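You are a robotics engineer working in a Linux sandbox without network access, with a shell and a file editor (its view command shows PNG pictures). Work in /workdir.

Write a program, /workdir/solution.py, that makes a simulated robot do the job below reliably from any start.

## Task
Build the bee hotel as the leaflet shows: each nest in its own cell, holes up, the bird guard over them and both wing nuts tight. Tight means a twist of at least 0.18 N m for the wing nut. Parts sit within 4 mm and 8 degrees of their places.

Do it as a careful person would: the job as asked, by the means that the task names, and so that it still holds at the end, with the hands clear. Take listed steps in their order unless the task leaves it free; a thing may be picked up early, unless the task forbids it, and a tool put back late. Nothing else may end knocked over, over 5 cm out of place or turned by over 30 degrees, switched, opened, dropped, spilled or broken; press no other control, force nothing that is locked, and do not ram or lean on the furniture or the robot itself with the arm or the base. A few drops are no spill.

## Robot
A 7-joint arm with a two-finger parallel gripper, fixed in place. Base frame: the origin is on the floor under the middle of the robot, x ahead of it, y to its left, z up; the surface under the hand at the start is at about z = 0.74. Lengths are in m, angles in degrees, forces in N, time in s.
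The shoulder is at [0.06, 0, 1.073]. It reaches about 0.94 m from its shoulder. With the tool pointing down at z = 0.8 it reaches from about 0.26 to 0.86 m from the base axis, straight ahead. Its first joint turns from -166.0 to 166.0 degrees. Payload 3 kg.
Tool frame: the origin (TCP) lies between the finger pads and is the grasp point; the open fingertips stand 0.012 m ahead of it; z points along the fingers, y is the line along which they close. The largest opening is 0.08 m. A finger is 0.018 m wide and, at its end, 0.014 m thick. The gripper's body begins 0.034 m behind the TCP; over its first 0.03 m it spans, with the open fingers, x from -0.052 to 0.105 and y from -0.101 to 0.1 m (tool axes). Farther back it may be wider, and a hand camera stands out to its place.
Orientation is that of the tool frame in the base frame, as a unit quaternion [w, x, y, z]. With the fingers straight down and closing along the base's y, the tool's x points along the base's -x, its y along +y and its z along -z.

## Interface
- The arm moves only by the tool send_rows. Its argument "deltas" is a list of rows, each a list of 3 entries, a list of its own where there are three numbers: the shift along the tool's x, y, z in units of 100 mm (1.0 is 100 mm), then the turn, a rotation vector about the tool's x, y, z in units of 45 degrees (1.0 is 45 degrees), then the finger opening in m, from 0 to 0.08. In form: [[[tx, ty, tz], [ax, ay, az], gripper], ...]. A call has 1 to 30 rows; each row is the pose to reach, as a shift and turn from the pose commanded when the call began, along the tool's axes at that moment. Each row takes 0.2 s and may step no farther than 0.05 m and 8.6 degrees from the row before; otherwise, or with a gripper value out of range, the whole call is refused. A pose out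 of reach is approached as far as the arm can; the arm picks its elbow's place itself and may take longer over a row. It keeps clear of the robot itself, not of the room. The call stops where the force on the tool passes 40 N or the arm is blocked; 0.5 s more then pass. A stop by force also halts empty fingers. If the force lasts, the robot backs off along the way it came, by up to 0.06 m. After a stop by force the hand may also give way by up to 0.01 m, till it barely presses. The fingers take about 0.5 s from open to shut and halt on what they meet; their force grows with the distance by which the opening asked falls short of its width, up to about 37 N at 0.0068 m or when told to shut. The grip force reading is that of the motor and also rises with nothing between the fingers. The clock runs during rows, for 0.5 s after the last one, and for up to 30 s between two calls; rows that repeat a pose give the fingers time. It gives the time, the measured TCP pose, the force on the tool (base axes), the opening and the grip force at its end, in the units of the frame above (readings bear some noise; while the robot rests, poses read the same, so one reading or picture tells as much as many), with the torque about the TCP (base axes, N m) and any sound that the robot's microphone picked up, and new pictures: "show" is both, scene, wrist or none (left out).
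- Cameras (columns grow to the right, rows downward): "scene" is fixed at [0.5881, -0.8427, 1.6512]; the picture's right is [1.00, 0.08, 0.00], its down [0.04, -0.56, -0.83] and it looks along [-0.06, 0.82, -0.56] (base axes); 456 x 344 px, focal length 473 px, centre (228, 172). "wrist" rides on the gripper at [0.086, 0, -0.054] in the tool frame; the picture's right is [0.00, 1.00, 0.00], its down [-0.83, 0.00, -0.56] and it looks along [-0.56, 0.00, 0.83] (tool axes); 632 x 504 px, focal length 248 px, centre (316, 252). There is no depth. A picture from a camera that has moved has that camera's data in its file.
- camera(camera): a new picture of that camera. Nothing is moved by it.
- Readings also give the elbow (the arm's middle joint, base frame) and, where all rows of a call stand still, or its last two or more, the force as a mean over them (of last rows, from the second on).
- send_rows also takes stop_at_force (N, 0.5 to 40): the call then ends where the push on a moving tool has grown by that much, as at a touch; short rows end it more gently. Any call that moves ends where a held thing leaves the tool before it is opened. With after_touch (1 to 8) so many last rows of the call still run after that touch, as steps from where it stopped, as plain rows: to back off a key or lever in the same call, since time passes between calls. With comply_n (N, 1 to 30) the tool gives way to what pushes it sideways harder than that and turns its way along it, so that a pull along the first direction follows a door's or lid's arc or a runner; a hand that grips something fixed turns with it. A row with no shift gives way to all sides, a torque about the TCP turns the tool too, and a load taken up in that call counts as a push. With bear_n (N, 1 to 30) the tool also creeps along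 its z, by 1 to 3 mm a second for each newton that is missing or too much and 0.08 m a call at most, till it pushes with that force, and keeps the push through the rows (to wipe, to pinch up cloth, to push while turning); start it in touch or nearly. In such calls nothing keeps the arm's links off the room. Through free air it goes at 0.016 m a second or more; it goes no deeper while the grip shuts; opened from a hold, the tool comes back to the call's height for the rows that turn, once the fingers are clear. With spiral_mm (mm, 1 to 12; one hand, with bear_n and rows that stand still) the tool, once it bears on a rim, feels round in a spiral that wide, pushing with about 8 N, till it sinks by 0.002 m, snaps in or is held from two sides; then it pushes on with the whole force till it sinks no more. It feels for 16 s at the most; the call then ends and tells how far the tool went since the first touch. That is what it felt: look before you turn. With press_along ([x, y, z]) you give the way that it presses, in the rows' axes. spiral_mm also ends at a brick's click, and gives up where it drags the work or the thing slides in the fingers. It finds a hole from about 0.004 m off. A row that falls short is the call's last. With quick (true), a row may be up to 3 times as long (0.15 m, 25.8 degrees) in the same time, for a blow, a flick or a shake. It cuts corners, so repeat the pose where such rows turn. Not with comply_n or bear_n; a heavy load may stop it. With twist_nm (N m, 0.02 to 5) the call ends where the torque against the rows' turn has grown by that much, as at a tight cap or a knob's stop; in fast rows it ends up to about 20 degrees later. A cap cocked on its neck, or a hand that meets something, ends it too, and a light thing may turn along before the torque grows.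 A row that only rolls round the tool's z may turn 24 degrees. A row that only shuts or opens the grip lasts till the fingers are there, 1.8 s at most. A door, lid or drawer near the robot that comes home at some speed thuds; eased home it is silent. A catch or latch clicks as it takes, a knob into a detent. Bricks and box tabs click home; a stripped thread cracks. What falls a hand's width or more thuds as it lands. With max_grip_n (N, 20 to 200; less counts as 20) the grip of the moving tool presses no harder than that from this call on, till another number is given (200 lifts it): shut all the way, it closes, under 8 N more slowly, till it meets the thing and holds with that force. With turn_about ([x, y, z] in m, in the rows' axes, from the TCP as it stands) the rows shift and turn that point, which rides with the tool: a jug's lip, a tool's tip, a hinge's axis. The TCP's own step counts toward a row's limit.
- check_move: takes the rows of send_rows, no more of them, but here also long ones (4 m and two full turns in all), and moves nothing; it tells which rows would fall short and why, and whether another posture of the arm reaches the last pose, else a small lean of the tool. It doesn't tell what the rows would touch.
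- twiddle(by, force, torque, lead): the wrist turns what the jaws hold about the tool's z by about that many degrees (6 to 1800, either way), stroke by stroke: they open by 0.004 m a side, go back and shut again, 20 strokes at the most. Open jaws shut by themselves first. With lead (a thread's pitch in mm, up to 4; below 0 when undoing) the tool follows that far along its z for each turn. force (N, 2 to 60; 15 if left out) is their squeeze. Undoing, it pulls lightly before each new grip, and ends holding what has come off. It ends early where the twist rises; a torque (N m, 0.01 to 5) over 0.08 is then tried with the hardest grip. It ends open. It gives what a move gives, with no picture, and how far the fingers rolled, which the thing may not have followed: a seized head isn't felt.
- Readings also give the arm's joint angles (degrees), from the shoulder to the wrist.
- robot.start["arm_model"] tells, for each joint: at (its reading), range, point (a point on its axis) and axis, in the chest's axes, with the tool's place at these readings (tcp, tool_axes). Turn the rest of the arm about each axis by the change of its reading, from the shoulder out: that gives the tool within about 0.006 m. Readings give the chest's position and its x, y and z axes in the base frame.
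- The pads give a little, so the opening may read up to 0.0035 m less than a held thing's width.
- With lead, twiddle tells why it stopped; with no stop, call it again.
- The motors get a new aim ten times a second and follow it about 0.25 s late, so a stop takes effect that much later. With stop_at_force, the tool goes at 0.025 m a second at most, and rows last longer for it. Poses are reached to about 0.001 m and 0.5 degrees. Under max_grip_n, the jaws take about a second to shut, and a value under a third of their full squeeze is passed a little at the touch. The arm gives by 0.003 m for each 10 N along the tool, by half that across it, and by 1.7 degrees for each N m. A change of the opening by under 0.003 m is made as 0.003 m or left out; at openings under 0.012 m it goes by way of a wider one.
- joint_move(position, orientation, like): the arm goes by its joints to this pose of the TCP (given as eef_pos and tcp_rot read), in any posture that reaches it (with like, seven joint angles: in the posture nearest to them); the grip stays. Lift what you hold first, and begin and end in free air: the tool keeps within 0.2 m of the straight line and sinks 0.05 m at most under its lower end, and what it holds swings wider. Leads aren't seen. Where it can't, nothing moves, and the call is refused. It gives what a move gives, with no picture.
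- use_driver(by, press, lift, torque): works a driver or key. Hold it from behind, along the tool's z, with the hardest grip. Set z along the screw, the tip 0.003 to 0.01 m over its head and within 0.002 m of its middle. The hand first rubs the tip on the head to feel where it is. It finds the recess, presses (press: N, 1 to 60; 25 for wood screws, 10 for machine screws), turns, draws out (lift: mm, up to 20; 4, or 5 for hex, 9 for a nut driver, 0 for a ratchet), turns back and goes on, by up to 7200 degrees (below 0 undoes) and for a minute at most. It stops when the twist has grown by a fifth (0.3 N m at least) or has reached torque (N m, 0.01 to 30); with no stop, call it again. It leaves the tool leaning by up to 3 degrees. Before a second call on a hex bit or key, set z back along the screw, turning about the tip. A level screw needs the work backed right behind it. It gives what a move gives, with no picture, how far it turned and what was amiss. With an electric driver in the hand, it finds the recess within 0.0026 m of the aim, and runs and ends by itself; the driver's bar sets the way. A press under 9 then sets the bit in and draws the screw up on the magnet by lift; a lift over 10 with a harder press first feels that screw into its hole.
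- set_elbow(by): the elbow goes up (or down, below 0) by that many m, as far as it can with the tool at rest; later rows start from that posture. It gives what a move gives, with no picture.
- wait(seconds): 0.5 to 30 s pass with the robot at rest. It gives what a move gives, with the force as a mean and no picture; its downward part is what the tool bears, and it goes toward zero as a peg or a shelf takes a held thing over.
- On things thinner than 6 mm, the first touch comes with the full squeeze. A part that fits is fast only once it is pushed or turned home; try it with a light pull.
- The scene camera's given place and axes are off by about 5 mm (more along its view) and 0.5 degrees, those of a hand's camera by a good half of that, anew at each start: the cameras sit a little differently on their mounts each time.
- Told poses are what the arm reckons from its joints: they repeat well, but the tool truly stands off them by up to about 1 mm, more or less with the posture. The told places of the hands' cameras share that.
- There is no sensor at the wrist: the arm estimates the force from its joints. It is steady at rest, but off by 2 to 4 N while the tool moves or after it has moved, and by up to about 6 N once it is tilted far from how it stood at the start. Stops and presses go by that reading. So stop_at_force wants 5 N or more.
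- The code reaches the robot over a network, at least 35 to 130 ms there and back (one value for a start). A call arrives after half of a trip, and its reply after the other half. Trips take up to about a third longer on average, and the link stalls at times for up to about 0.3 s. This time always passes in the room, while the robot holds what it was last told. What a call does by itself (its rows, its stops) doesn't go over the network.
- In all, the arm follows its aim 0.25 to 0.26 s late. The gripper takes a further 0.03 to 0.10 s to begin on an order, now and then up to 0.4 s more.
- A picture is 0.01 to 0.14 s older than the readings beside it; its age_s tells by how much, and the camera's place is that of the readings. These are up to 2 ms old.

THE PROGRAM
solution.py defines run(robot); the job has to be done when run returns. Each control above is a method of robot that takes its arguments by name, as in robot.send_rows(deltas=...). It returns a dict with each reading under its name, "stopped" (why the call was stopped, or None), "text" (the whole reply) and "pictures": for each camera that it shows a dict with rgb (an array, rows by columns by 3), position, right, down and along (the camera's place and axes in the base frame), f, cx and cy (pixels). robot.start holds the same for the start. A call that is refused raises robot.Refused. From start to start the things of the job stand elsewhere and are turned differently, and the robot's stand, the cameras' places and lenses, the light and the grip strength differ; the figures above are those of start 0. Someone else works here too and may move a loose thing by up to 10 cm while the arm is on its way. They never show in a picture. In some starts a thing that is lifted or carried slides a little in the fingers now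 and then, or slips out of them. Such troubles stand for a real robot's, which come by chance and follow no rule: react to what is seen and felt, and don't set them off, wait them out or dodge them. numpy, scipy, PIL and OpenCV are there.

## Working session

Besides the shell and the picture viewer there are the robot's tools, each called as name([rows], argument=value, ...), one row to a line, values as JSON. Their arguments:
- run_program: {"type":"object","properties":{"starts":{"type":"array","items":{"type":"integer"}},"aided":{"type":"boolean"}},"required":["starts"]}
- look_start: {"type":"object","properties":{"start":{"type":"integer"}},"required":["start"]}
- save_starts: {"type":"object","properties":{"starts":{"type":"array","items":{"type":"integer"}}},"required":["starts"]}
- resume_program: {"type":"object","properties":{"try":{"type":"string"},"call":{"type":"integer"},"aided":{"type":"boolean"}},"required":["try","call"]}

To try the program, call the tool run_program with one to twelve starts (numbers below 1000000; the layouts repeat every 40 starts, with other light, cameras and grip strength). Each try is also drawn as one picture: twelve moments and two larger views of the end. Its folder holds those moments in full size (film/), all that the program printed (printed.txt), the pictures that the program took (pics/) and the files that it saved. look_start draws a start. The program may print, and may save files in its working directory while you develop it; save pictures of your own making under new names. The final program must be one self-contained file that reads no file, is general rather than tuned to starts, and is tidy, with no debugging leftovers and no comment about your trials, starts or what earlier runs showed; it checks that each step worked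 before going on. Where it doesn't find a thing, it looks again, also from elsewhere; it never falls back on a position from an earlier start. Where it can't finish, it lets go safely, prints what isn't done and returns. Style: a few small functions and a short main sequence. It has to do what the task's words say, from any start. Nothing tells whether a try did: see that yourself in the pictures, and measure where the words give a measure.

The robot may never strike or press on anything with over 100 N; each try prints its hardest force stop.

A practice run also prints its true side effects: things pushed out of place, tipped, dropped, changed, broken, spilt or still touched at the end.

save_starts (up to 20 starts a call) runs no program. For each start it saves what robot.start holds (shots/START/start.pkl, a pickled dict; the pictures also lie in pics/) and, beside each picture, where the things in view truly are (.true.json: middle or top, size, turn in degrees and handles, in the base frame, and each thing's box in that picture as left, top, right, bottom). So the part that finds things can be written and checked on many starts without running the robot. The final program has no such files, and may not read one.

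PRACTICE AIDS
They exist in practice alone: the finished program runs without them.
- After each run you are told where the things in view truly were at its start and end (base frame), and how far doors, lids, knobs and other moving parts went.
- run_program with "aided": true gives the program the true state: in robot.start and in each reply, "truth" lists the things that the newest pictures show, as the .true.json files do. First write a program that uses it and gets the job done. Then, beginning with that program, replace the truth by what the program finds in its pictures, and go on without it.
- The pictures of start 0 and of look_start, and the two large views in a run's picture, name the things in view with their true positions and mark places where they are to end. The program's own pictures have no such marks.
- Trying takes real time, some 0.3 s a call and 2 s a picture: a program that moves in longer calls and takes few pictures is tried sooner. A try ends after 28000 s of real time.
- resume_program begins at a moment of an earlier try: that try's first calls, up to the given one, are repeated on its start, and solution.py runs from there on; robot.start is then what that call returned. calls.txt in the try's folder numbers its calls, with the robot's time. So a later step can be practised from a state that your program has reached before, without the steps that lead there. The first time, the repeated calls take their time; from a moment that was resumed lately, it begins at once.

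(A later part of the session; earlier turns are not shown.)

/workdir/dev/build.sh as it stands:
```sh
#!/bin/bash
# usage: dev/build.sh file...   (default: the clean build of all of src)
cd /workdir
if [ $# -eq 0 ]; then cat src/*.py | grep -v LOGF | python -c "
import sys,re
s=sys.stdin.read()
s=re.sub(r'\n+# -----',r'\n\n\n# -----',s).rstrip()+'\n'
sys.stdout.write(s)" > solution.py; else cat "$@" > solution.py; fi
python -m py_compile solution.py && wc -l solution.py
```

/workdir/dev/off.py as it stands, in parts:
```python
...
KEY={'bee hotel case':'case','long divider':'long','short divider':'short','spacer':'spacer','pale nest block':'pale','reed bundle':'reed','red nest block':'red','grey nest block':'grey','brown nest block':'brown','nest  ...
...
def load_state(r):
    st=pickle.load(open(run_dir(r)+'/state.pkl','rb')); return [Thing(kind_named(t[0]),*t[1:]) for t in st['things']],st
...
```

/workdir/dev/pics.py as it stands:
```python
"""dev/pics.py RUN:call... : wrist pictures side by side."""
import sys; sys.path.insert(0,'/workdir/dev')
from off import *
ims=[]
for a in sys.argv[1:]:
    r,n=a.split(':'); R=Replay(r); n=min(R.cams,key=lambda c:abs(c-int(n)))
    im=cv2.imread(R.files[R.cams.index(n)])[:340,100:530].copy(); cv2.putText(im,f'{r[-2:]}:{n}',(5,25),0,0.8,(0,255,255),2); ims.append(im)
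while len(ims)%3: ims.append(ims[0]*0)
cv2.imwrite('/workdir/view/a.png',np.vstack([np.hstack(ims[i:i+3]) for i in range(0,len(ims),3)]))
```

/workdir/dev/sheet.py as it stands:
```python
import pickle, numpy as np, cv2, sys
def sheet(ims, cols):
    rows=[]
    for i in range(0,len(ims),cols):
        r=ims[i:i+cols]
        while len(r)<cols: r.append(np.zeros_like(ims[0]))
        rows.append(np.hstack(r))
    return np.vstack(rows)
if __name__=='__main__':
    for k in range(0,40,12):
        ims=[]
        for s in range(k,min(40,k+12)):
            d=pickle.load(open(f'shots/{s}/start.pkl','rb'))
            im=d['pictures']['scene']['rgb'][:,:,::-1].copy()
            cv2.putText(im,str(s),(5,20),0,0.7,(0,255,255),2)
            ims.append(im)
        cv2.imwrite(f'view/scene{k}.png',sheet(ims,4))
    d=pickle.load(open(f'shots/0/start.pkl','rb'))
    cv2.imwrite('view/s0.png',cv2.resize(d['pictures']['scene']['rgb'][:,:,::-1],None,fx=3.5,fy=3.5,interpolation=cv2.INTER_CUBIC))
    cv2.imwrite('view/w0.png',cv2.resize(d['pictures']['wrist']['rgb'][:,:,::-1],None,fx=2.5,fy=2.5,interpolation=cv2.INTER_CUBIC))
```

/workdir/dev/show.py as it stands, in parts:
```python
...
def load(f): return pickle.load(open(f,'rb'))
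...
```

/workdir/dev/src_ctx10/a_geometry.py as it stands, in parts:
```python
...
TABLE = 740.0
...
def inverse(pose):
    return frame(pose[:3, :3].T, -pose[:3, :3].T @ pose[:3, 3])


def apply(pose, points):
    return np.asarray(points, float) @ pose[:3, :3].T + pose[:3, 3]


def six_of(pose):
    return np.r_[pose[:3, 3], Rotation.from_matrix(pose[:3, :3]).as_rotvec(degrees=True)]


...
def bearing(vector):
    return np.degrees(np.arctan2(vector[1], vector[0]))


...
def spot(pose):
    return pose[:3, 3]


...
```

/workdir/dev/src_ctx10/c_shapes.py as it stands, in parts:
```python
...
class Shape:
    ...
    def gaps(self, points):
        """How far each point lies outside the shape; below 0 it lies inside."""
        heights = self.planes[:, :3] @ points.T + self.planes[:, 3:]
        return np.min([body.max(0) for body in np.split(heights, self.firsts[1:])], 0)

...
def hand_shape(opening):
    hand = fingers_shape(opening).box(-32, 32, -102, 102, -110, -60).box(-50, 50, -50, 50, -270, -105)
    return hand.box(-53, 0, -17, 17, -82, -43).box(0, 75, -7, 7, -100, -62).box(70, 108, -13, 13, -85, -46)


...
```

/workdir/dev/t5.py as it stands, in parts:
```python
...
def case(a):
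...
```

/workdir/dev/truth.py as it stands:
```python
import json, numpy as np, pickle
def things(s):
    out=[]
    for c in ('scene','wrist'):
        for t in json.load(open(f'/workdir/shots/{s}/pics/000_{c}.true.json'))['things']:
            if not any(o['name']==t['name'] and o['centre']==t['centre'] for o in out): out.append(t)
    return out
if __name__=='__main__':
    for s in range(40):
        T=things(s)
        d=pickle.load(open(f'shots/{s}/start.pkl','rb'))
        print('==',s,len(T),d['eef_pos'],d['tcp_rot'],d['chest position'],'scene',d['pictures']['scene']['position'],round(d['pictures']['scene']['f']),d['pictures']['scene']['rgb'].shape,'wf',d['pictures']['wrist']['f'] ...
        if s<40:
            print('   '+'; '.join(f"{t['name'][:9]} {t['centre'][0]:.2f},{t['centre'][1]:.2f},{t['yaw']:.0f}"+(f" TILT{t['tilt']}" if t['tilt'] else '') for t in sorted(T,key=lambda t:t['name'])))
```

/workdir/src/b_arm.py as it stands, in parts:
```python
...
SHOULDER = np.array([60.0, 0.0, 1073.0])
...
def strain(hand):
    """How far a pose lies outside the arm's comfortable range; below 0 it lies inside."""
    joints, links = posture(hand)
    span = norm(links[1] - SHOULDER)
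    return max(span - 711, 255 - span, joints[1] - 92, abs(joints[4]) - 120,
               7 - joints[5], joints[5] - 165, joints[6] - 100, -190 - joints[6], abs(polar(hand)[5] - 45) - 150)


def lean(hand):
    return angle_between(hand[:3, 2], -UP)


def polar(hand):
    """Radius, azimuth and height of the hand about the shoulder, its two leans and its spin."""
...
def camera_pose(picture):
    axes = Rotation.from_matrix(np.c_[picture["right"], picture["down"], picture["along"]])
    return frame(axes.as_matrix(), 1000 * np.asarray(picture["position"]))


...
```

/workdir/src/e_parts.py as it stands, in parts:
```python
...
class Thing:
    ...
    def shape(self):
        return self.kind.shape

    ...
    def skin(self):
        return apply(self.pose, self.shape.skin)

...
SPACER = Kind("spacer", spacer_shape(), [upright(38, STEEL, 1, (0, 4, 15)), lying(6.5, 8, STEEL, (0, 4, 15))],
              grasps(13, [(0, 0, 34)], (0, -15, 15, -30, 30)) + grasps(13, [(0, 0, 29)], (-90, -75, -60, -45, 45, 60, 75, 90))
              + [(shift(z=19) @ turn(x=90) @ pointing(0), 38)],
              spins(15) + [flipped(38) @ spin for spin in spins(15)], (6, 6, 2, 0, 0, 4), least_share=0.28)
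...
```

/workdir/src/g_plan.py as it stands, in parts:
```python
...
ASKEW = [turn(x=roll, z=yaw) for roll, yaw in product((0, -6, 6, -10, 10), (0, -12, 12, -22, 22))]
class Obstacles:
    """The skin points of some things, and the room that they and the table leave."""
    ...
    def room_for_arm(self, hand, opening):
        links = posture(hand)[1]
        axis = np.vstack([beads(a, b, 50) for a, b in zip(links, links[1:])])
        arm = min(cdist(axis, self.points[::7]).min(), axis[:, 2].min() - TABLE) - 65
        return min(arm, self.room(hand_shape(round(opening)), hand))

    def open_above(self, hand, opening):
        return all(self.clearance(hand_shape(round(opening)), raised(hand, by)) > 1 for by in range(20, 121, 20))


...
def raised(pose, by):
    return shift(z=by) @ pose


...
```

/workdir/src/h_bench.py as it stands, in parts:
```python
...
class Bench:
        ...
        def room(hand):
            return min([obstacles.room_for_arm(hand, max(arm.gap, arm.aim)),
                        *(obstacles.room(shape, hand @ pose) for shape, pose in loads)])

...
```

```bash
cd /workdir; dev/build.sh; cut -c1-420 runs/054_start93/log.txt | head -30; python - <<'E'
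import pickle
for r in pickle.load(open('/workdir/runs/054_start93/joints.pkl','rb'))[:14]: print(r)
E
```

```text
1644 solution.py
[1]   CALL send_rows {} | eef_pos: [-0.1579, 0.4342, 1.0529] ; ft_force: [-1.2, -0.1, 0.4] ; opening: 0.08 ; j: [145.4, -9.3, -24.8, 130.8, -15.7, 60.5, 22.0] ; out of reach, approached as far as the arm can: row 16 (row 16: the arm would meet the robot's body; short by 0.007 m and 7.0 degrees)
[1]  TROUBLE in survey : the arm did not arrive (out of reach)
[2]   grip 88.0 gap 80.0 f 0.2 
[4]   unwound [114.2, -10.0, 2.4, 122.5, 0.3, 67.6, -45.2] 
[4] === recovered 
[5]   CALL send_rows {} | eef_pos: [-0.189, 0.4568, 1.0994] ; ft_force: [-0.5, 0.2, 0.4] ; opening: 0.08 ; j: [145.8, -6.2, -24.7, 120.7, -8.5, 65.8, -49.5] ; out of reach, approached as far as the arm can: row 3 (row 3: the arm would meet the robot's body; short by 0.007 m and 3.0 degrees)
[5]  TROUBLE in survey : the arm did not arrive (out of reach)
[6]   grip 88.0 gap 80.0 f 0.1 
[8]   grip 88.0 gap 80.0 f 0.1 
[9] === recovered 
[10]   CALL send_rows {} | eef_pos: [-0.1888, 0.4568, 1.0994] ; ft_force: [-0.8, 0.5, 0.3] ; opening: 0.08 ; j: [145.8, -6.2, -24.7, 120.7, -8.5, 65.8, -49.4] ; out of reach, approached as far as the arm can: row 1 (row 1: the arm would meet the robot's body; short by 0.013 m and 5.0 degrees)
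[10]  TROUBLE in survey : the arm did not arrive (out of reach)
[11]   grip 88.0 gap 80.0 f 0.0 
[13]   grip 88.0 gap 80.0 f 0.0 
[14] === recovered 
[15]   CALL send_rows {} | eef_pos: [-0.1888, 0.4568, 1.0994] ; ft_force: [-0.6, 0.5, 0.4] ; opening: 0.08 ; j: [145.8, -6.2, -24.7, 120.7, -8.5, 65.8, -49.4] ; out of reach, approached as far as the arm can: row 1 (row 1: the arm would meet the robot's body; short by 0.013 m and 5.0 degrees)
[15]  TROUBLE in survey : the arm did not arrive (out of reach)
[16]   grip 88.0 gap 80.0 f 0.2 
[18]   grip 88.0 gap 80.0 f 0.1 
[19] === recovered 
[20]   CALL send_rows {} | eef_pos: [-0.1888, 0.4567, 1.0994] ; ft_force: [-0.7, 0.3, 0.4] ; opening: 0.08 ; j: [145.8, -6.2, -24.7, 120.7, -8.5, 65.8, -49.4] ; out of reach, approached as far as the arm can: row 1 (row 1: the arm would meet the robot's body; short by 0.013 m and 5.0 degrees)
[20]  TROUBLE in survey : the arm did not arrive (out of reach)
[21]   grip 88.0 gap 80.0 f 0.2 
[23]   grip 88.0 gap 80.0 f 0.1 
[24] === recovered 
[25]   CALL send_rows {} | eef_pos: [-0.1888, 0.4568, 1.0994] ; ft_force: [-0.6, 0.5, 0.4] ; opening: 0.08 ; j: [145.8, -6.2, -24.7, 120.7, -8.5, 65.8, -49.4] ; out of reach, approached as far as the arm can: row 1 (row 1: the arm would meet the robot's body; short by 0.013 m and 5.0 degrees)
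[25]  TROUBLE in survey : the arm did not arrive (out of reach)
[26]   grip 88.0 gap 80.0 f 0.1 
[28]   grip 88.0 gap 80.0 f 0.1 
[29] === recovered 
(1, 'send_rows', [145.4, -9.3, -24.8, 130.8, -15.7, 60.5, 22.0], [-0.1579, 0.4342, 1.0529], [0.061, 0.0421, 1.3971])
(2, 'send_rows', [145.4, -9.3, -24.8, 130.8, -15.7, 60.5, 22.1], [-0.158, 0.4341, 1.053], [0.0611, 0.0412, 1.3969])
(3, 'send_rows', [145.4, -9.3, -24.8, 130.8, -15.7, 60.5, 22.1], [-0.158, 0.4341, 1.053], [0.0611, 0.0412, 1.3969])
(4, 'joint_move', [114.2, -10.0, 2.4, 122.5, 0.3, 67.6, -45.2], [-0.1642, 0.4476, 1.1205], [0.046, 0.0231, 1.3991])
(5, 'send_rows', [145.8, -6.2, -24.7, 120.7, -8.5, 65.8, -49.5], [-0.189, 0.4568, 1.0994], [0.0459, 0.0509, 1.395])
(6, 'send_rows', [145.8, -6.2, -24.7, 120.7, -8.5, 65.8, -49.4], [-0.1888, 0.4567, 1.0995], [0.0459, 0.0509, 1.395])
(7, 'send_rows', [145.8, -6.2, -24.7, 120.7, -8.5, 65.8, -49.4], [-0.1888, 0.4568, 1.0994], [0.0459, 0.0509, 1.395])
(8, 'send_rows', [145.8, -6.2, -24.7, 120.7, -8.5, 65.8, -49.4], [-0.1888, 0.4568, 1.0994], [0.0459, 0.0509, 1.395])
(9, 'send_rows', [145.8, -6.2, -24.7, 120.7, -8.5, 65.8, -49.4], [-0.1888, 0.4568, 1.0994], [0.0459, 0.0509, 1.395])
(10, 'send_rows', [145.8, -6.2, -24.7, 120.7, -8.5, 65.8, -49.4], [-0.1888, 0.4568, 1.0994], [0.0459, 0.0509, 1.395])
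(11, 'send_rows', [145.8, -6.2, -24.7, 120.7, -8.5, 65.8, -49.4], [-0.1888, 0.4568, 1.0994], [0.0459, 0.0509, 1.395])
(12, 'send_rows', [145.8, -6.2, -24.7, 120.7, -8.5, 65.8, -49.4], [-0.1888, 0.4568, 1.0994], [0.0459, 0.0509, 1.395])
(13, 'send_rows', [145.8, -6.2, -24.7, 120.7, -8.5, 65.8, -49.4], [-0.1888, 0.4568, 1.0994], [0.0459, 0.0509, 1.395])
(14, 'send_rows', [145.8, -6.2, -24.7, 120.7, -8.5, 65.8, -49.4], [-0.1888, 0.4567, 1.0994], [0.0459, 0.0509, 1.395])
```

```bash
cd /workdir && for s in 13 25 7; do echo "#### $s"; awk '/DEV DROP/{f=1} f' runs/054_start$s/log.txt | grep -v '   fit\|CALL\|TRUE held\|elbow\|twist\|lined' | grep 'drag\|feel\|TRUE off \(spacer\|wing\)\|TROUBLE in build\|=== \|plan ' | awk '{k=$0; sub(/^\[[0-9]+\]/,"",k); if(k!=p) print; p=k}' | cut -c1-170 | head -60; done
```

```text
#### 13
[106] === DEV DROP spacer 9 14
[106]  TROUBLE in build_in : dev drop
[111]    TRUE off spacer [-95.28 -76.25 -83.5 ] at [0.322, 0.515, 0.842] tilt 0
[115] === recovered (9.2s)
[115]  plan spacer NONE 
[115]  plan_drag spacer at [468.28 491.34 762.44] up 1.00 NONE 
[115] === dragged spacer False to [468.28 491.34 762.44] 
[115]  plan spacer NONE 
[115]  plan spacer NONE (8.7s)
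[115] === set_aside spacer False fallen False (8.9s)
[115]  plan spacer NONE 
[115]  plan spacer NONE (8.3s)
[115]  plan spacer NONE 
[115]  plan spacer NONE (8.3s)
[115]  plan spacer NONE 
[115]  plan spacer NONE (8.4s)
[115]  plan spacer NONE 
[115]  plan spacer NONE (8.6s)
[115]  plan_drag spacer at [468.28 491.34 762.44] up 1.00 NONE 
[115] === dragged spacer False to [468.28 491.34 762.44] 
[131]  TROUBLE in build_in : the hand can't get at the spacer
[140] === recovered 
[140]  plan spacer NONE 
[140]  plan spacer NONE (8.4s)
[140] === set_aside spacer False fallen False (8.6s)
[140]  plan spacer NONE 
[140]  plan spacer NONE (8.5s)
[140]  plan spacer NONE 
[140]  plan spacer NONE (8.0s)
[140]  plan spacer NONE 
[140]  plan spacer NONE (8.1s)
[140]  plan spacer NONE 
[140]  plan spacer NONE (8.6s)
[140]  plan_drag spacer at [469.69 491.1  758.9 ] up 1.00 NONE 
[140] === dragged spacer False to [469.69 491.1  758.9 ] 
[156]  TROUBLE in build_in : the hand can't get at the spacer
[165] === recovered 
[165]  plan spacer NONE 
[165]  plan spacer NONE (8.3s)
[165] === set_aside spacer False fallen False (8.5s)
[165]  plan spacer NONE 
[165]  plan spacer NONE (8.5s)
[165]  plan spacer NONE 
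[165]  plan spacer NONE (8.3s)
[165]  plan spacer NONE 
[165]  plan spacer NONE (8.2s)
[165]  plan spacer NONE 
[165]  plan spacer NONE (7.9s)
[165]  plan_drag spacer at [469.52 490.91 759.26] up 1.00 NONE 
[165] === dragged spacer False to [469.52 490.91 759.26] 
[181]  TROUBLE in build_in : the hand can't get at the spacer
[190] === recovered 
[190]  plan spacer NONE 
[190]  plan spacer NONE (7.8s)
[190] === set_aside spacer False fallen False (8.0s)
[190]  plan spacer NONE 
[190]  plan spacer NONE (7.9s)
[190]  plan spacer NONE 
[190]  plan spacer NONE (7.9s)
[190]  plan spacer NONE 
#### 25
[89] === DEV DROP spacer 8 12
[89]  TROUBLE in build_in : dev drop
[94]    TRUE off spacer [  10.46  -81.57 -179.5 ] at [0.539, 0.34, 0.746] tilt 90
[98] === recovered (10.0s)
[98]  plan spacer [592.19  34.55 756.39  27.91  10.99 -68.5 ] g [-9.89 -0.   29.  ] w 13 goal [631.49  41.97 822.5 ] up 1.0 
[103]   feel True left [0. 0. 0.] 
[111]  TROUBLE in build_in : the case is not where it was
[111] === recovered 
[120]  TROUBLE in build_in : the case is not where it was
[120] === recovered 
[136]   feel False left [-1.35  0.41 50.63] 
[143]   feel False left [-1.62 -0.6  48.82] 
[150]   feel True left [-0. -0.  0.] 
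[153] === build_in spacer True t=289.0 
[153]  plan spacer [745.04  19.32 778.66  -0.     0.    40.68] g [-0. -0. 34.] w 13 goal [634.42  53.21 822.5 ] up 1.0 
[158]   feel True left [ 0. -0.  0.] 
[161]   feel True left [0. 0. 0.] 
[165] === DEV DROP spacer 5 17
[165]  TROUBLE in build_in : dev drop
[170]    TRUE off spacer [-114.28   34.52  -49.78] at [0.529, 0.421, 0.842] tilt 0
[174] === recovered (10.8s)
[174]  plan spacer [695.4   26.53 789.1  -16.96  22.51  28.06] g [-10.68  -0.79  29.39] w 13 goal [634.32  53.04 822.5 ] up 1.0 
[176]    TRUE off spacer [ -1.54  22.61 -28.02] at [0.675, 0.325, 0.75] tilt 90
[178]   feel True left [0. 0. 0.] 
[179]    TRUE off spacer [  4.8   23.35 -28.02] at [0.675, 0.325, 0.75] tilt 90
[181]   feel True left [0. 0. 0.] 
[182]  TROUBLE in build_in : the fingers missed the spacer
[186]    TRUE off spacer [  5.08  20.29 -28.02] at [0.675, 0.325, 0.75] tilt 90
[190] === recovered 
[190]  plan spacer [687.84  26.86 789.1  -17.05  22.44  28.3 ] g [-10.68  -0.79  29.39] w 13 goal [634.32  53.04 822.5 ] up 1.0 
[192]    TRUE off spacer [  6.93  22.5  -28.02] at [0.675, 0.325, 0.75] tilt 90
[194]   feel True left [0. 0. 0.] 
[195]    TRUE off spacer [  7.02  22.71 -28.02] at [0.675, 0.325, 0.75] tilt 90
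[197]   feel True left [0. 0. 0.] 
[198]  TROUBLE in build_in : the fingers missed the spacer
[202]    TRUE off spacer [  5.7   19.59 -28.02] at [0.675, 0.325, 0.75] tilt 90
[206] === recovered 
[206]  plan spacer NONE 
[206]  plan_drag spacer at [668.41 301.18 778.02] up 0.04 [687.26  26.73 796.64  -0.    -0.   -26.73] pull [-24.74  16.97   0.  ] (3.7s)
[209]   feel True left [0. 0. 0.] 
[212] === dragged spacer True to [643.67 318.15 778.02] (3.8s)
[212] === build_in spacer False t=408.2 (4.0s)
[214]    TRUE off spacer [ 31.33   6.85 -28.02] at [0.675, 0.325, 0.75] tilt 90
[218]  plan spacer [701.58  27.12 768.08  26.85  13.38 116.48] g [ 9.89  0.   29.  ] w 13 goal [634.32  53.04 822.5 ] up 1.0 
[220]    TRUE off spacer [-1.41 -0.73 -8.19] at [0.675, 0.325, 0.75] tilt 90
[220]  TROUBLE in build_in : the spacer is not where it was
[225]    TRUE off spacer [-1.41 -0.73 -8.19] at [0.675, 0.325, 0.75] tilt 90
[229] === recovered (11.0s)
[229]  plan spacer [677.09  25.1  788.42  13.12 -26.43  31.21] g [10.76 -0.44 29.11] w 13 goal [634.32  53.04 822.5 ] up 1.0 
[231]    TRUE off spacer [ -3.79  29.52 -27.55] at [0.675, 0.325, 0.75] tilt 90
[233]   feel True left [0. 0. 0.] 
[234]    TRUE off spacer [ -6.21  32.04 -27.55] at [0.675, 0.325, 0.75] tilt 90
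[236]   feel True left [0. 0. 0.] 
[237]  TROUBLE in build_in : the fingers missed the spacer
[241]    TRUE off spacer [ -5.5   33.17 -27.55] at [0.675, 0.325, 0.75] tilt 90
[245] === recovered 
[245]  plan spacer [675.88  24.59 788.42  12.75 -26.61  30.41] g [10.76 -0.44 29.11] w 13 goal [634.32  53.04 822.5 ] up 1.0 
[247]    TRUE off spacer [ -5.39  35.59 -27.55] at [0.675, 0.325, 0.75] tilt 90
[249]   feel True left [ 0. -0.  0.] 
[250]    TRUE off spacer [ -4.95  33.36 -27.55] at [0.675, 0.325, 0.75] tilt 90
#### 7
[89] === DEV DROP spacer 5 17
[89]  TROUBLE in build_in : dev drop
[94]    TRUE off spacer [  98.58  -29.34 -129.78] at [0.687, 0.316, 0.762] tilt 0
[98] === recovered 
[98]  plan spacer [702.86  26.73 776.72  -0.     0.    48.27] g [ 0.  0. 34.] w 13 goal [462.89  48.19 822.5 ] up 1.0 
[102]   feel True left [0. 0. 0.] 
[105]   feel True left [ 0. -0.  0.] 
[113]   feel True left [0. 0. 0.] 
[116] === build_in spacer True t=205.5 
[116]  plan spacer [664.25   9.99 772.96   0.    -0.    20.01] g [ 0.  0. 34.] w 13 goal [584.58  46.53 822.5 ] up 1.0 
[120]   feel True left [0. 0. 0.] 
[123]   feel True left [ 0. -0.  0.] 
[127] === DEV DROP spacer 7 16
[127]  TROUBLE in build_in : dev drop
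[132]    TRUE off spacer [  66.97  -81.24 -145.48] at [0.64, 0.255, 0.759] tilt 0
[136] === recovered 
[136]  plan spacer [634.27  23.74 774.08   0.    -0.    -8.74] g [ 0.  0. 34.] w 13 goal [583.98  46.46 822.5 ] up 1.0 
[140]   feel True left [0. 0. 0.] 
[143]   feel True left [-0.  0.  0.] 
[145]  TROUBLE in build_in : a part slipped out of the fingers
[150]    TRUE off spacer [ -0.26   0.96 -41.8 ] at [0.64, 0.256, 0.759] tilt 0
[154] === recovered 
[154]  plan spacer [633.72  23.77 773.67   0.    -0.    -8.77] g [ 0.  0. 34.] w 13 goal [583.98  46.46 822.5 ] up 1.0 
[158]   feel True left [-0.  0.  0.] 
[161]   feel True left [0. 0. 0.] 
[164]  TROUBLE in build_in : a part slipped out of the fingers
[169]    TRUE off spacer [  67.73  -26.69 -139.1 ] at [0.648, 0.301, 0.75] tilt 90
[173] === recovered (10.8s)
[173]  plan spacer NONE 
[173]  plan_drag spacer at [647.59 302.91 750.88] up 0.01 [662.58  27.26 769.09  -0.    -0.   -12.26] pull [-25.12  16.4    0.  ] (3.3s)
[176]   feel True left [ 0. -0.  0.] 
[177]   feel False left [0.58 1.96 6.71] 
[179] === dragged spacer True to [623.05 321.27 750.88] (3.3s)
[179] === build_in spacer False t=325.9 (3.5s)
[181]    TRUE off spacer [  7.95 -11.27  -0.88] at [0.631, 0.31, 0.75] tilt 90
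[185]  plan spacer [660.36  28.5  761.58   5.98  29.4  -11.5 ] g [-9.89 -0.   29.  ] w 13 goal [583.6   46.45 822.5 ] up 1.0 
[190]   feel True left [0. 0. 0.] 
[204]   feel False left [ 0.67 -0.76 52.85] 
[211]   feel False left [ 0.75 -0.3  52.13] 
[218]   feel True left [-0. -0.  0.] 
[221] === build_in spacer True t=395.0 (12.7s)
[221]  plan bird guard [685.76  24.5  758.    -0.    -0.    31.82] g [  0. -25.  18.] w 18 goal [523.67  47.32 860.5 ] up 1.0 
[226]   feel True left [0. 0. 0.] 
[229]   feel False left [ 1.05  0.5  10.3 ] 
[229]  TROUBLE in build_in : the fingers met something at the bird guard
[237] === recovered 
[237]  plan bird guard [681.63  25.04 758.    -0.    -0.    31.26] g [  0. -25.  18.] w 18 goal [523.67  47.32 860.5 ] up 1.0 
[241]   feel True left [0. 0. 0.] 
[244]   feel True left [-0.  0.  0.] 
[252]   feel True left [-0. -0.  0.] 
[255] === build_in bird guard True t=450.1 
[255]  plan wing nut [517.85   3.   776.5   -0.     0.   132.37] g [ 0.   0.  15.5] w 17 goal [464.03  48.23 882.  ] up 1.0 
[259]   feel True left [ 0. -0.  0.] 
[262]   feel True left [0. 0. 0.] 
[266] === DEV DROP wing nut 11 16
[266]  TROUBLE in build_in : dev drop
[271]    TRUE off wing nut [ 121.87 -113.07 -154.  ] at [0.491, 0.233, 0.766] tilt 0
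[275] === recovered 
[275]  plan wing nut NONE 
[275]  plan wing nut [561.8    6.9  775.13   0.     0.   128.67] g [ 0.   0.  15.5] w 17 goal [463.7   48.23 882.  ] up 1.0 
```

```bash
cd /workdir && grep -l "robot's body" runs/*/log.txt | head -20; cat > /tmp/a.py <<'E'
exec(open('/workdir/dev/off.py').read())
out=[]
for f in sorted(glob.glob('/workdir/runs/*/pics/000_scene.json')):
    st=int(f.split('start')[1].split('/')[0]); p=json.load(open(f)); sc=camera_pose(p)
    m=spot(sc)+sc[:3,2]*(TABLE-sc[2,3])/sc[2,2]
    out.append((st,round(bearing(m-SHOULDER)),tuple(np.round(spot(sc)).astype(int).tolist())))
out=sorted(set(out),key=lambda o:-o[1])
print(out[:16]); print(out[-6:])
az=[]
for s in range(40):
    a=[bearing(1000*np.array(t['centre'])-SHOULDER) for t in _t.things(s) if t['name'] in KEY]
    az.append((s,round(min(a)),round(max(a))))
print(az)
E
python /tmp/a.py; sed -n 40,80p dev/off.py
```

```text
runs/024_start1/log.txt
runs/044_start69/log.txt
runs/054_start93/log.txt
[(23, 65, (352, -202, 1576)), (53, 65, (-485, 835, 1542)), (93, 65, (492, -546, 1793)), (67, 65, (599, -528, 1702)), (78, 64, (776, -530, 1729)), (5, 63, (508, -334, 1502)), (13, 63, (628, -170, 1601)), (92, 62, (-178, 620, 1701)), (63, 62, (-330, 488, 1638)), (38, 62, (327, -376, 1476)), (81, 62, (753, -289, 1483)), (79, 62, (380, -335, 1525)), (49, 60, (730, -716, 1577)), (1, 60, (523, -368, 1509)), (76, 59, (502, -113, 1737)), (39, 58, (-246, 642, 1671))]
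[(94, 2, (-26, 950, 1861)), (64, 1, (-96, 1337, 2123)), (14, 1, (92, -456, 1707)), (61, -2, (128, -567, 1599)), (62, -27, (-320, -514, 1462)), (22, -29, (-385, -236, 1454))]
[(0, 2, 97), (1, 17, 90), (2, -6, 86), (3, 8, 90), (4, -40, 52), (5, 10, 94), (6, 3, 92), (7, 3, 100), (8, -3, 93), (9, 11, 92), (10, 9, 89), (11, -52, 56), (12, -4, 94), (13, 18, 100), (14, -51, 59), (15, -2, 90), (16, 6, 90), (17, -2, 92), (18, -2, 87), (19, -8, 99), (20, -41, 64), (21, -52, 46), (22, -82, 4), (23, 19, 92), (24, -44, 53), (25, 1, 87), (26, -47, 53), (27, 9, 94), (28, 6, 90), (29, -55, 61), (30, -16, 75), (31, 8, 81), (32, 0, 83), (33, 12, 92), (34, -8, 80), (35, 7, 81), (36, 3, 93), (37, -5, 91), (38, 10, 95), (39, 3, 99)]
        s.files=[f for f in s.files if not f.endswith('/000_wrist.png')]
    def view(s,n,hand,gap):
        p=picture(s.files[s.cams.index(n)]); s.arm.pose=hand; s.arm.gap=gap; v=View(p,s.arm); v.rgb=p['rgb']; v.n=n; v.age=p.get('age_s'); return v
    def get(s,n,name=None,k=0):
        f=[f for f in s.F if f['views'][0][0]==n and (name is None or f['name'].startswith(name))][k]; s.arm.mount=f['mount']
        f['V']=[s.view(*v) for v in f['views']]; f['shape']=kind_named(f['name']).shape; f['O']=[Thing(kind_named(a),b) for a,b in f['others']]; return f
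    def show(s,n,name=None,fx=1.5,box=None,which='after',k=0):
        f=s.get(n,name,k); im=overlay(f['V'][0],[(f['shape'],f[which])],fx,box,f['O']); cv2.putText(im,f"{n} {f['share']:.2f}",(5,20),0,0.6,(0,255,255),2); return im
def load_state(r):
    st=pickle.load(open(run_dir(r)+'/state.pkl','rb')); return [Thing(kind_named(t[0]),*t[1:]) for t in st['things']],st
def views_of(r,calls,gap=80):
    R=Replay(r); things,st=load_state(r); R.arm.mount=st['mount']; out=[]
    for n in calls:
        p=picture(R.files[R.cams.index(n)]); out.append(R.view(n,st['bias']@camera_pose(p)@inverse(CAMERA),gap))
    return out,things,st
def true_at(r,n,name):
    T=pickle.load(open(run_dir(r)+'/truth.pkl','rb')); return [x for x in T[n] if x['name'].endswith(name)]
```

View /workdir/runs/054_start93/film.png

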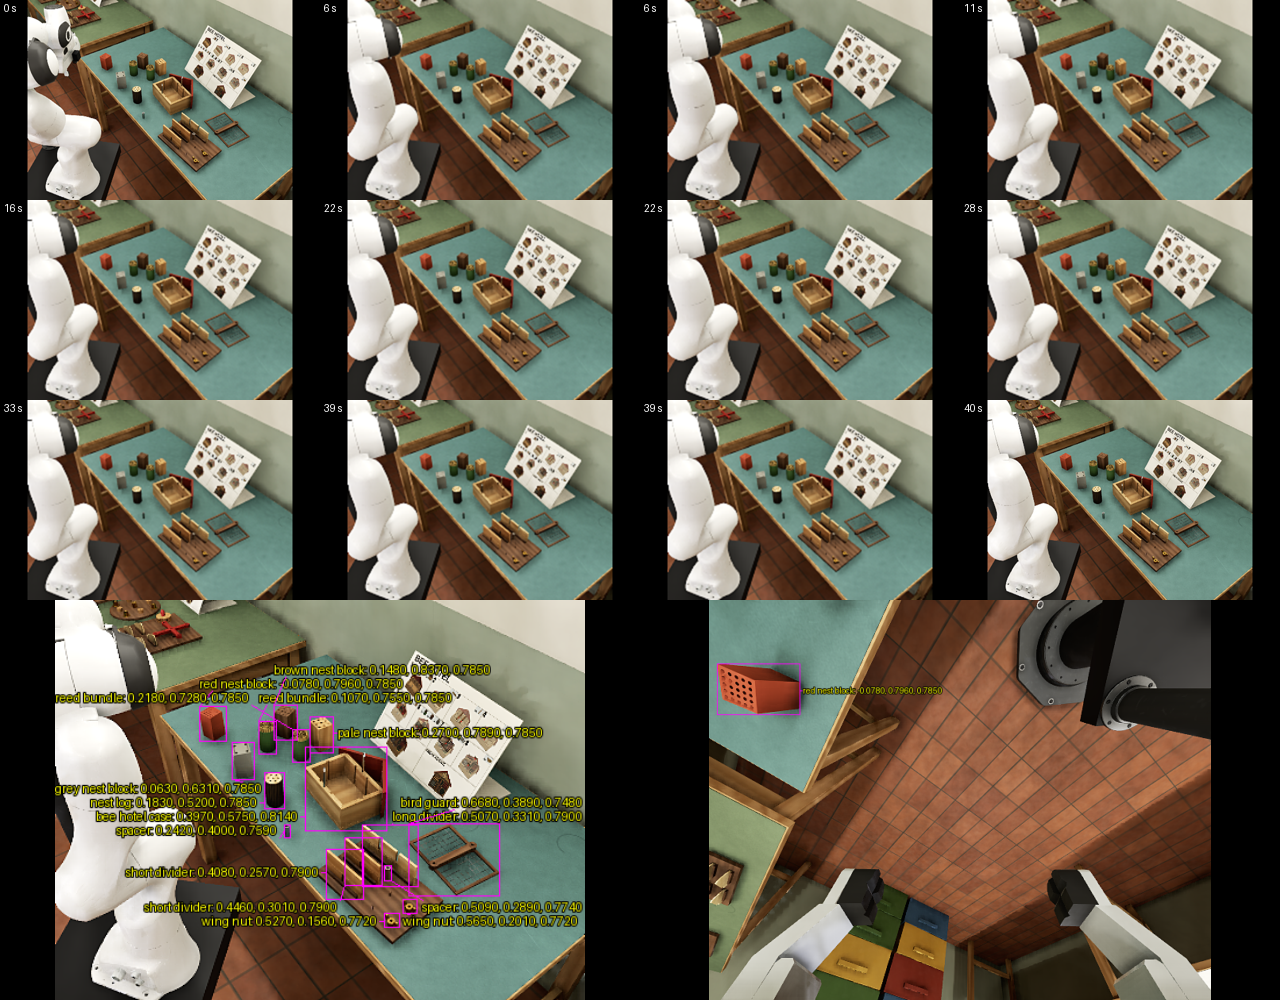

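```bash
cd /workdir && grep -h "robot's body" runs/024_start1/log.txt runs/044_start69/log.txt | cut -c1-330 | head -6; python - <<'E'
import pickle,glob,numpy as np
rows=[]
for f in sorted(glob.glob('/workdir/runs/*/joints.pkl')):
    J=pickle.load(open(f,'rb'))
    if not J: continue
    a=[(np.degrees(np.arctan2(r[3][1],r[3][0]-0.06)),r) for r in J]
    m=max(a,key=lambda x:x[0])
    rows.append((round(m[0]),f.split('/')[-2],m[1][0],m[1][2],m[1][3]))
for r in sorted(rows,reverse=True)[:22]: print(r)
E
```

```text
[62]   CALL send_rows {} | eef_pos: [0.2664, 0.3431, 0.8981] ; ft_force: [-0.4, 0.1, 0.4] ; opening: 0.0797 ; j: [163.9, 27.9, -101.5, 155.1, 66.2, 42.2, 72.2] ; out of reach, approached as far as the arm can: row 2 (row 2: the arm would meet the robot's body; short by 0.013 m and 8.0 degrees)
[64]   CALL send_rows {} | eef_pos: [0.2666, 0.343, 0.898] ; ft_force: [-0.4, 0.2, 0.4] ; opening: 0.0797 ; j: [163.9, 27.8, -101.4, 155.1, 66.2, 42.2, 72.2] ; out of reach, approached as far as the arm can: row 1 (row 1: the arm would meet the robot's body; short by 0.014 m and 0.0 degrees)
[65]   CALL send_rows {} | eef_pos: [0.2666, 0.343, 0.898] ; ft_force: [-0.3, 0.2, 0.3] ; opening: 0.0797 ; j: [163.9, 27.8, -101.5, 155.1, 66.2, 42.2, 72.2] ; out of reach, approached as far as the arm can: row 1 (row 1: the arm would meet the robot's body; short by 0.011 m and 7.0 degrees)
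[67]   CALL send_rows {} | eef_pos: [0.2666, 0.343, 0.898] ; ft_force: [-0.3, 0.3, 0.4] ; opening: 0.0797 ; j: [163.9, 27.8, -101.4, 155.1, 66.2, 42.2, 72.2] ; out of reach, approached as far as the arm can: row 1 (row 1: the arm would meet the robot's body; short by 0.014 m and 0.0 degrees)
[68]   CALL send_rows {} | eef_pos: [0.2666, 0.343, 0.898] ; ft_force: [-0.4, 0.2, 0.3] ; opening: 0.0797 ; j: [163.9, 27.8, -101.5, 155.1, 66.2, 42.2, 72.2] ; out of reach, approached as far as the arm can: row 1 (row 1: the arm would meet the robot's body; short by 0.011 m and 7.0 degrees)
[70]   CALL send_rows {} | eef_pos: [0.2666, 0.343, 0.898] ; ft_force: [-0.4, 0.2, 0.4] ; opening: 0.0797 ; j: [163.9, 27.8, -101.4, 155.1, 66.2, 42.2, 72.2] ; out of reach, approached as far as the arm can: row 1 (row 1: the arm would meet the robot's body; short by 0.014 m and 0.0 degrees)
(125, '054_start13', 235, [96.9, 6.7, 28.3, 121.0, -3.8, 53.1, 65.5], [-0.2579, 0.4599, 1.0066])
(125, '051_start13', 384, [100.5, 6.4, 24.7, 121.0, -3.4, 53.3, 65.3], [-0.2578, 0.4597, 1.0079])
(124, '050_start5', 90, [97.1, 6.4, 27.2, 121.0, -3.6, 53.4, 65.1], [-0.2503, 0.4638, 1.008])
(124, '036_start53', 15, [89.1, 10.6, 42.4, 112.0, -28.0, 67.6, -63.7], [-0.2602, 0.4754, 1.0457])
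(123, '050_start23', 162, [90.7, 10.5, 40.0, 111.8, -27.5, 67.5, -63.9], [-0.2545, 0.4802, 1.0454])
(123, '048_start81', 456, [113.2, 6.0, 10.4, 120.9, -1.5, 53.3, 63.8], [-0.2482, 0.4663, 1.0076])
(123, '048_start78', 2, [94.0, 9.6, 35.7, 112.2, -26.5, 66.8, -64.6], [-0.2493, 0.483, 1.0458])
(123, '044_start67', 15, [92.5, 10.3, 38.3, 111.5, -27.0, 67.7, -64.3], [-0.2563, 0.4793, 1.0461])
(121, '050_start1', 221, [108.1, 5.9, 12.9, 121.1, -1.4, 53.2, 63.8], [-0.2261, 0.4796, 1.0078])
(121, '046_start5', 15, [86.7, 10.3, 41.7, 112.1, -27.4, 67.2, -64.0], [-0.2353, 0.4916, 1.0464])
(121, '045_start5', 15, [87.0, 10.3, 41.6, 112.1, -27.7, 67.5, -63.8], [-0.2351, 0.4909, 1.0461])
(121, '043_start49', 275, [128.3, 5.9, -7.4, 120.9, 1.1, 53.4, 61.8], [-0.2278, 0.4787, 1.0079])
(121, '032_start5', 15, [86.8, 10.3, 41.8, 112.0, -27.5, 67.6, -64.3], [-0.2351, 0.4907, 1.047])
(121, '032_start38', 2, [85.1, 10.6, 43.2, 112.1, -27.8, 67.3, -63.8], [-0.2336, 0.493, 1.0457])
(121, '031_start38', 238, [103.2, 8.7, 24.1, 111.9, -24.0, 66.6, -66.5], [-0.2347, 0.4922, 1.0466])
(121, '030_start38', 2, [85.4, 10.6, 42.9, 111.9, -27.8, 67.6, -63.9], [-0.2336, 0.4927, 1.046])
(120, '048_start79', 2, [100.5, 8.8, 26.3, 112.1, -24.6, 66.4, -65.8], [-0.2294, 0.4955, 1.0462])
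(120, '043_start63', 15, [93.0, 9.6, 34.5, 112.1, -26.3, 66.8, -64.9], [-0.2309, 0.4947, 1.0454])
(119, '054_start93', 5, [145.8, -6.2, -24.7, 120.7, -8.5, 65.8, -49.5], [-0.189, 0.4568, 1.0994])
(118, '047_start49', 2, [94.0, 9.4, 31.1, 111.9, -25.7, 67.0, -65.0], [-0.2116, 0.5057, 1.0459])
(118, '045_start1', 2, [91.8, 9.3, 33.1, 112.2, -25.8, 66.6, -65.2], [-0.2089, 0.5066, 1.0463])
(118, '044_start49', 136, [105.8, 8.2, 18.6, 112.4, -23.5, 65.8, -66.8], [-0.2119, 0.5051, 1.0464])
```

```bash
cd /workdir && cat > /tmp/a.py <<'E'
exec(open('/workdir/dev/off.py').read())
things,st=load_state('054_start13')
sp=[t for t in things if t.kind is SPACER and t.seat is None][0]; case=things[0]
others=[t for t in things if t is not sp and not t.lost]
print(six_of(inverse(case.pose)@sp.pose), polar(sp.pose)[:3], 'case x max',case.shape.skin[:,0].max())
for t in others: print(t.kind.name, round(t.shape.gaps(apply(inverse(t.pose),[sp.middle]))[0]),end='; ')
print()
ob=Obstacles(others)
import collections
c=collections.Counter(); best=[]
for twin,(grasp,w),skew in product(SPACER.twins,[*SPACER.grasps,*SPACER.spare_grasps],ASKEW):
    hand=sp.pose@twin@grasp@skew
    if lean(hand)>53 or abs(hand[2,1])>0.3: continue
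    r=ob.room(hand_shape(w+12),hand)
    if r>-1: best.append((r,ob.room_for_arm(hand,w+12),ob.open_above(hand,w+12),max(strain(raised(hand,b)) for b in (0,35,70,105)),polar(hand)[3:].round(0),spot(grasp),lean(hand)))
for b in sorted(best,key=lambda b:-b[0])[:15]: print(*[np.round(x,1) for x in b])
print(len(best))
E
python /tmp/a.py; grep -n "def hand_shape" -A16 src/c_shapes.py;  grep -n "def fingers_shape" -A16 src/c_shapes.py; grep '^\[17[0-9]\]' runs/054_start25/log.txt | cut -c1-200 | head -40
```

```text
[110.74  38.15   0.26   0.     0.    50.82] [639.34  50.16 740.26] case x max 110.0
case 9; leaflet 178; long divider 35; short divider 137; short divider 79; divider board 76; bird guard 108; nest log 263; pale nest block 330; red nest block 600; grey nest block 288; brown nest block 399; reed bundle 423; reed bundle 316; wing nut 226; wing nut 225; spacer 142; 
117:def hand_shape(opening):
118-    hand = fingers_shape(opening).box(-32, 32, -102, 102, -110, -60).box(-50, 50, -50, 50, -270, -105)
119-    return hand.box(-53, 0, -17, 17, -82, -43).box(0, 75, -7, 7, -100, -62).box(70, 108, -13, 13, -85, -46)
120-
121-
122-def case_shape():
123-    case = Shape().box(-96, 96, -67, 59, 0, 12)
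124-    case.line((-96, 57, 82), (-96, -67, 82), (96, -67, 82), (96, 57, 82))
125-    case.line((-96, 45, 0), (-96, -67, 0), (96, -67, 0), (96, 45, 0))
126-    case.line((-84, 67, 82), (84, 67, 82))
127-    for s in (-1, 1):
128-        case.box(s * 89, s * 96, -67, 59, 0, 82).box(-89, 89, s * 60, s * 67, 0, 82).rod(0, s * 61, 2.8, 82, 147)
129-        case.ring(0, s * 61, 149, 2.1)
130-        case.line((s * 96, -67, 0), (s * 96, -67, 82))
131-        case.prism([(0, 137.8), (s * 110, 60.9), (s * 110, 49.3), (0, 125.8)], 0, 94)
132-        case.line((0, 137.8, 94), (s * 110, 60.9, 94), (s * 110, 49.3, 94), (0, 125.8, 94))
133-        case.line((0, 137.8, 0), (s * 110, 60.9, 0), (s * 110, 60.9, 94))
108:def fingers_shape(opening):
109-    fingers = Shape().box(-21, 21, -102, 102, -60, -34)
110-    for side in (-1, 1):
111-        fingers.box(-9, 9, side * opening / 2, side * (opening / 2 + 14), -10, 12)
112-        fingers.box(-10.5, 10.5, side * (opening / 2 + 6), side * (opening / 2 + 27), -34, -10)
113-    return fingers
114-
115-
116-@lru_cache(None)
117-def hand_shape(opening):
118-    hand = fingers_shape(opening).box(-32, 32, -102, 102, -110, -60).box(-50, 50, -50, 50, -270, -105)
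119-    return hand.box(-53, 0, -17, 17, -82, -43).box(0, 75, -7, 7, -100, -62).box(70, 108, -13, 13, -85, -46)
120-
121-
122-def case_shape():
123-    case = Shape().box(-96, 96, -67, 59, 0, 12)
124-    case.line((-96, 57, 82), (-96, -67, 82), (96, -67, 82), (96, 57, 82))
[170]    pose off [ 2.58  0.    0.16 -0.41  0.08 -0.29]
[170]    TRUE off spacer [-114.28   34.52  -49.78] at [0.529, 0.421, 0.842] tilt 0
[172]    pose off [ 1.69 -2.59 -0.1   0.3   0.25 -0.09]
[172]    TRUE off spacer [-114.28   34.52  -49.78] at [0.529, 0.421, 0.842] tilt 0
[174]    pose off [ 1.65 -2.49 -0.47 -0.27 -0.14  0.31]
[174]    TRUE off spacer [-114.28   34.52  -49.78] at [0.529, 0.421, 0.842] tilt 0
[174]    fit case  0.88 [ 0.03 -1.78  0.    0.    0.   -0.14] [170, 172, 174]
[174]    fit bird guard  0.95 [ 2.29  0.41 -0.   -0.   -0.   -0.04] [170, 172, 174]
[174]    fit spacer  0.27 [ 4.37 -1.77 -1.28  0.   -0.    0.01] [170, 172, 174]
[174]   find spacer (array([677., 302., 778.]), np.float64(0.0)) [(0.26, 0.5, 0.73), (0.26, 0.5, 0.73), (0.26, 0.5, 0.72)]
[174]   reviewed [643.28 386.48 906.78] lost [] (10.8s)
[174] === recovered (10.8s)
[174]  plan spacer [695.4   26.53 789.1  -16.96  22.51  28.06] g [-10.68  -0.79  29.39] w 13 goal [634.32  53.04 822.5 ] up 1.0 
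[176]    pose off [ 1.94  1.93  0.85 -0.08 -0.29 -0.23]
[176]    TRUE off spacer [ -1.54  22.61 -28.02] at [0.675, 0.325, 0.75] tilt 90
[176]    fit spacer  0.57 [ 4.89  4.09  0.   -0.    0.   -0.36] [176]
[177]   elbow [0.315, 0.178, 1.1731] model [ 326.  160. 1173.] j3 -12.2  
[178]   feel True left [0. 0. 0.] 
[179]    pose off [ 1.2   0.02 -0.9  -0.02 -0.01 -0.06]
[179]    TRUE off spacer [  4.8   23.35 -28.02] at [0.675, 0.325, 0.75] tilt 90
[179]    fit spacer  0.65 [ 2.14 -2.87  0.    0.   -0.    0.5 ] [179]
[179]    fit spacer  0.46 [-0.21  0.48 -0.   -0.    0.    0.31] [179, 176]Traceback (most recent call last):
  File "/tmp/a.py", line 16, in <module>
    for b in sorted(best,key=lambda b:-b[0])[:15]: print(*[np.round(x,1) for x in b])
                                                           ~~~~~~~~^^^^^
    return _wrapfunc(a, 'round', decimals=decimals, out=out)
    return _wrapit(obj, method, *args, **kwds)
    result = getattr(arr, method)(*args, **kwds)
numpy._core._exceptions._UFuncOutputCastingError: Cannot cast ufunc 'multiply' output from dtype('float64') to dtype('bool') with casting rule 'same_kind'
```

```bash
cd /workdir && sed -i 's/np.round(x,1) for x in b/np.round(np.float64(x),1) for x in b/' /tmp/a.py && python /tmp/a.py; python dev/pics.py 054_start25:170 054_start25:172 054_start25:174 054_start25:179
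```

```text
[110.74  38.15   0.26   0.     0.    50.82] [639.34  50.16 740.26] case x max 110.0
case 9; leaflet 178; long divider 35; short divider 137; short divider 79; divider board 76; bird guard 108; nest log 263; pale nest block 330; red nest block 600; grey nest block 288; brown nest block 399; reed bundle 423; reed bundle 316; wing nut 226; wing nut 225; spacer 142; 
-0.6 -0.6 0.0 15.9 [  42.  -14. -121.] [ 4.  0. 33.] 44.0
-0.7 -0.7 0.0 16.8 [  42.  -15. -122.] [ 4.  0. 33.] 45.0
2
```

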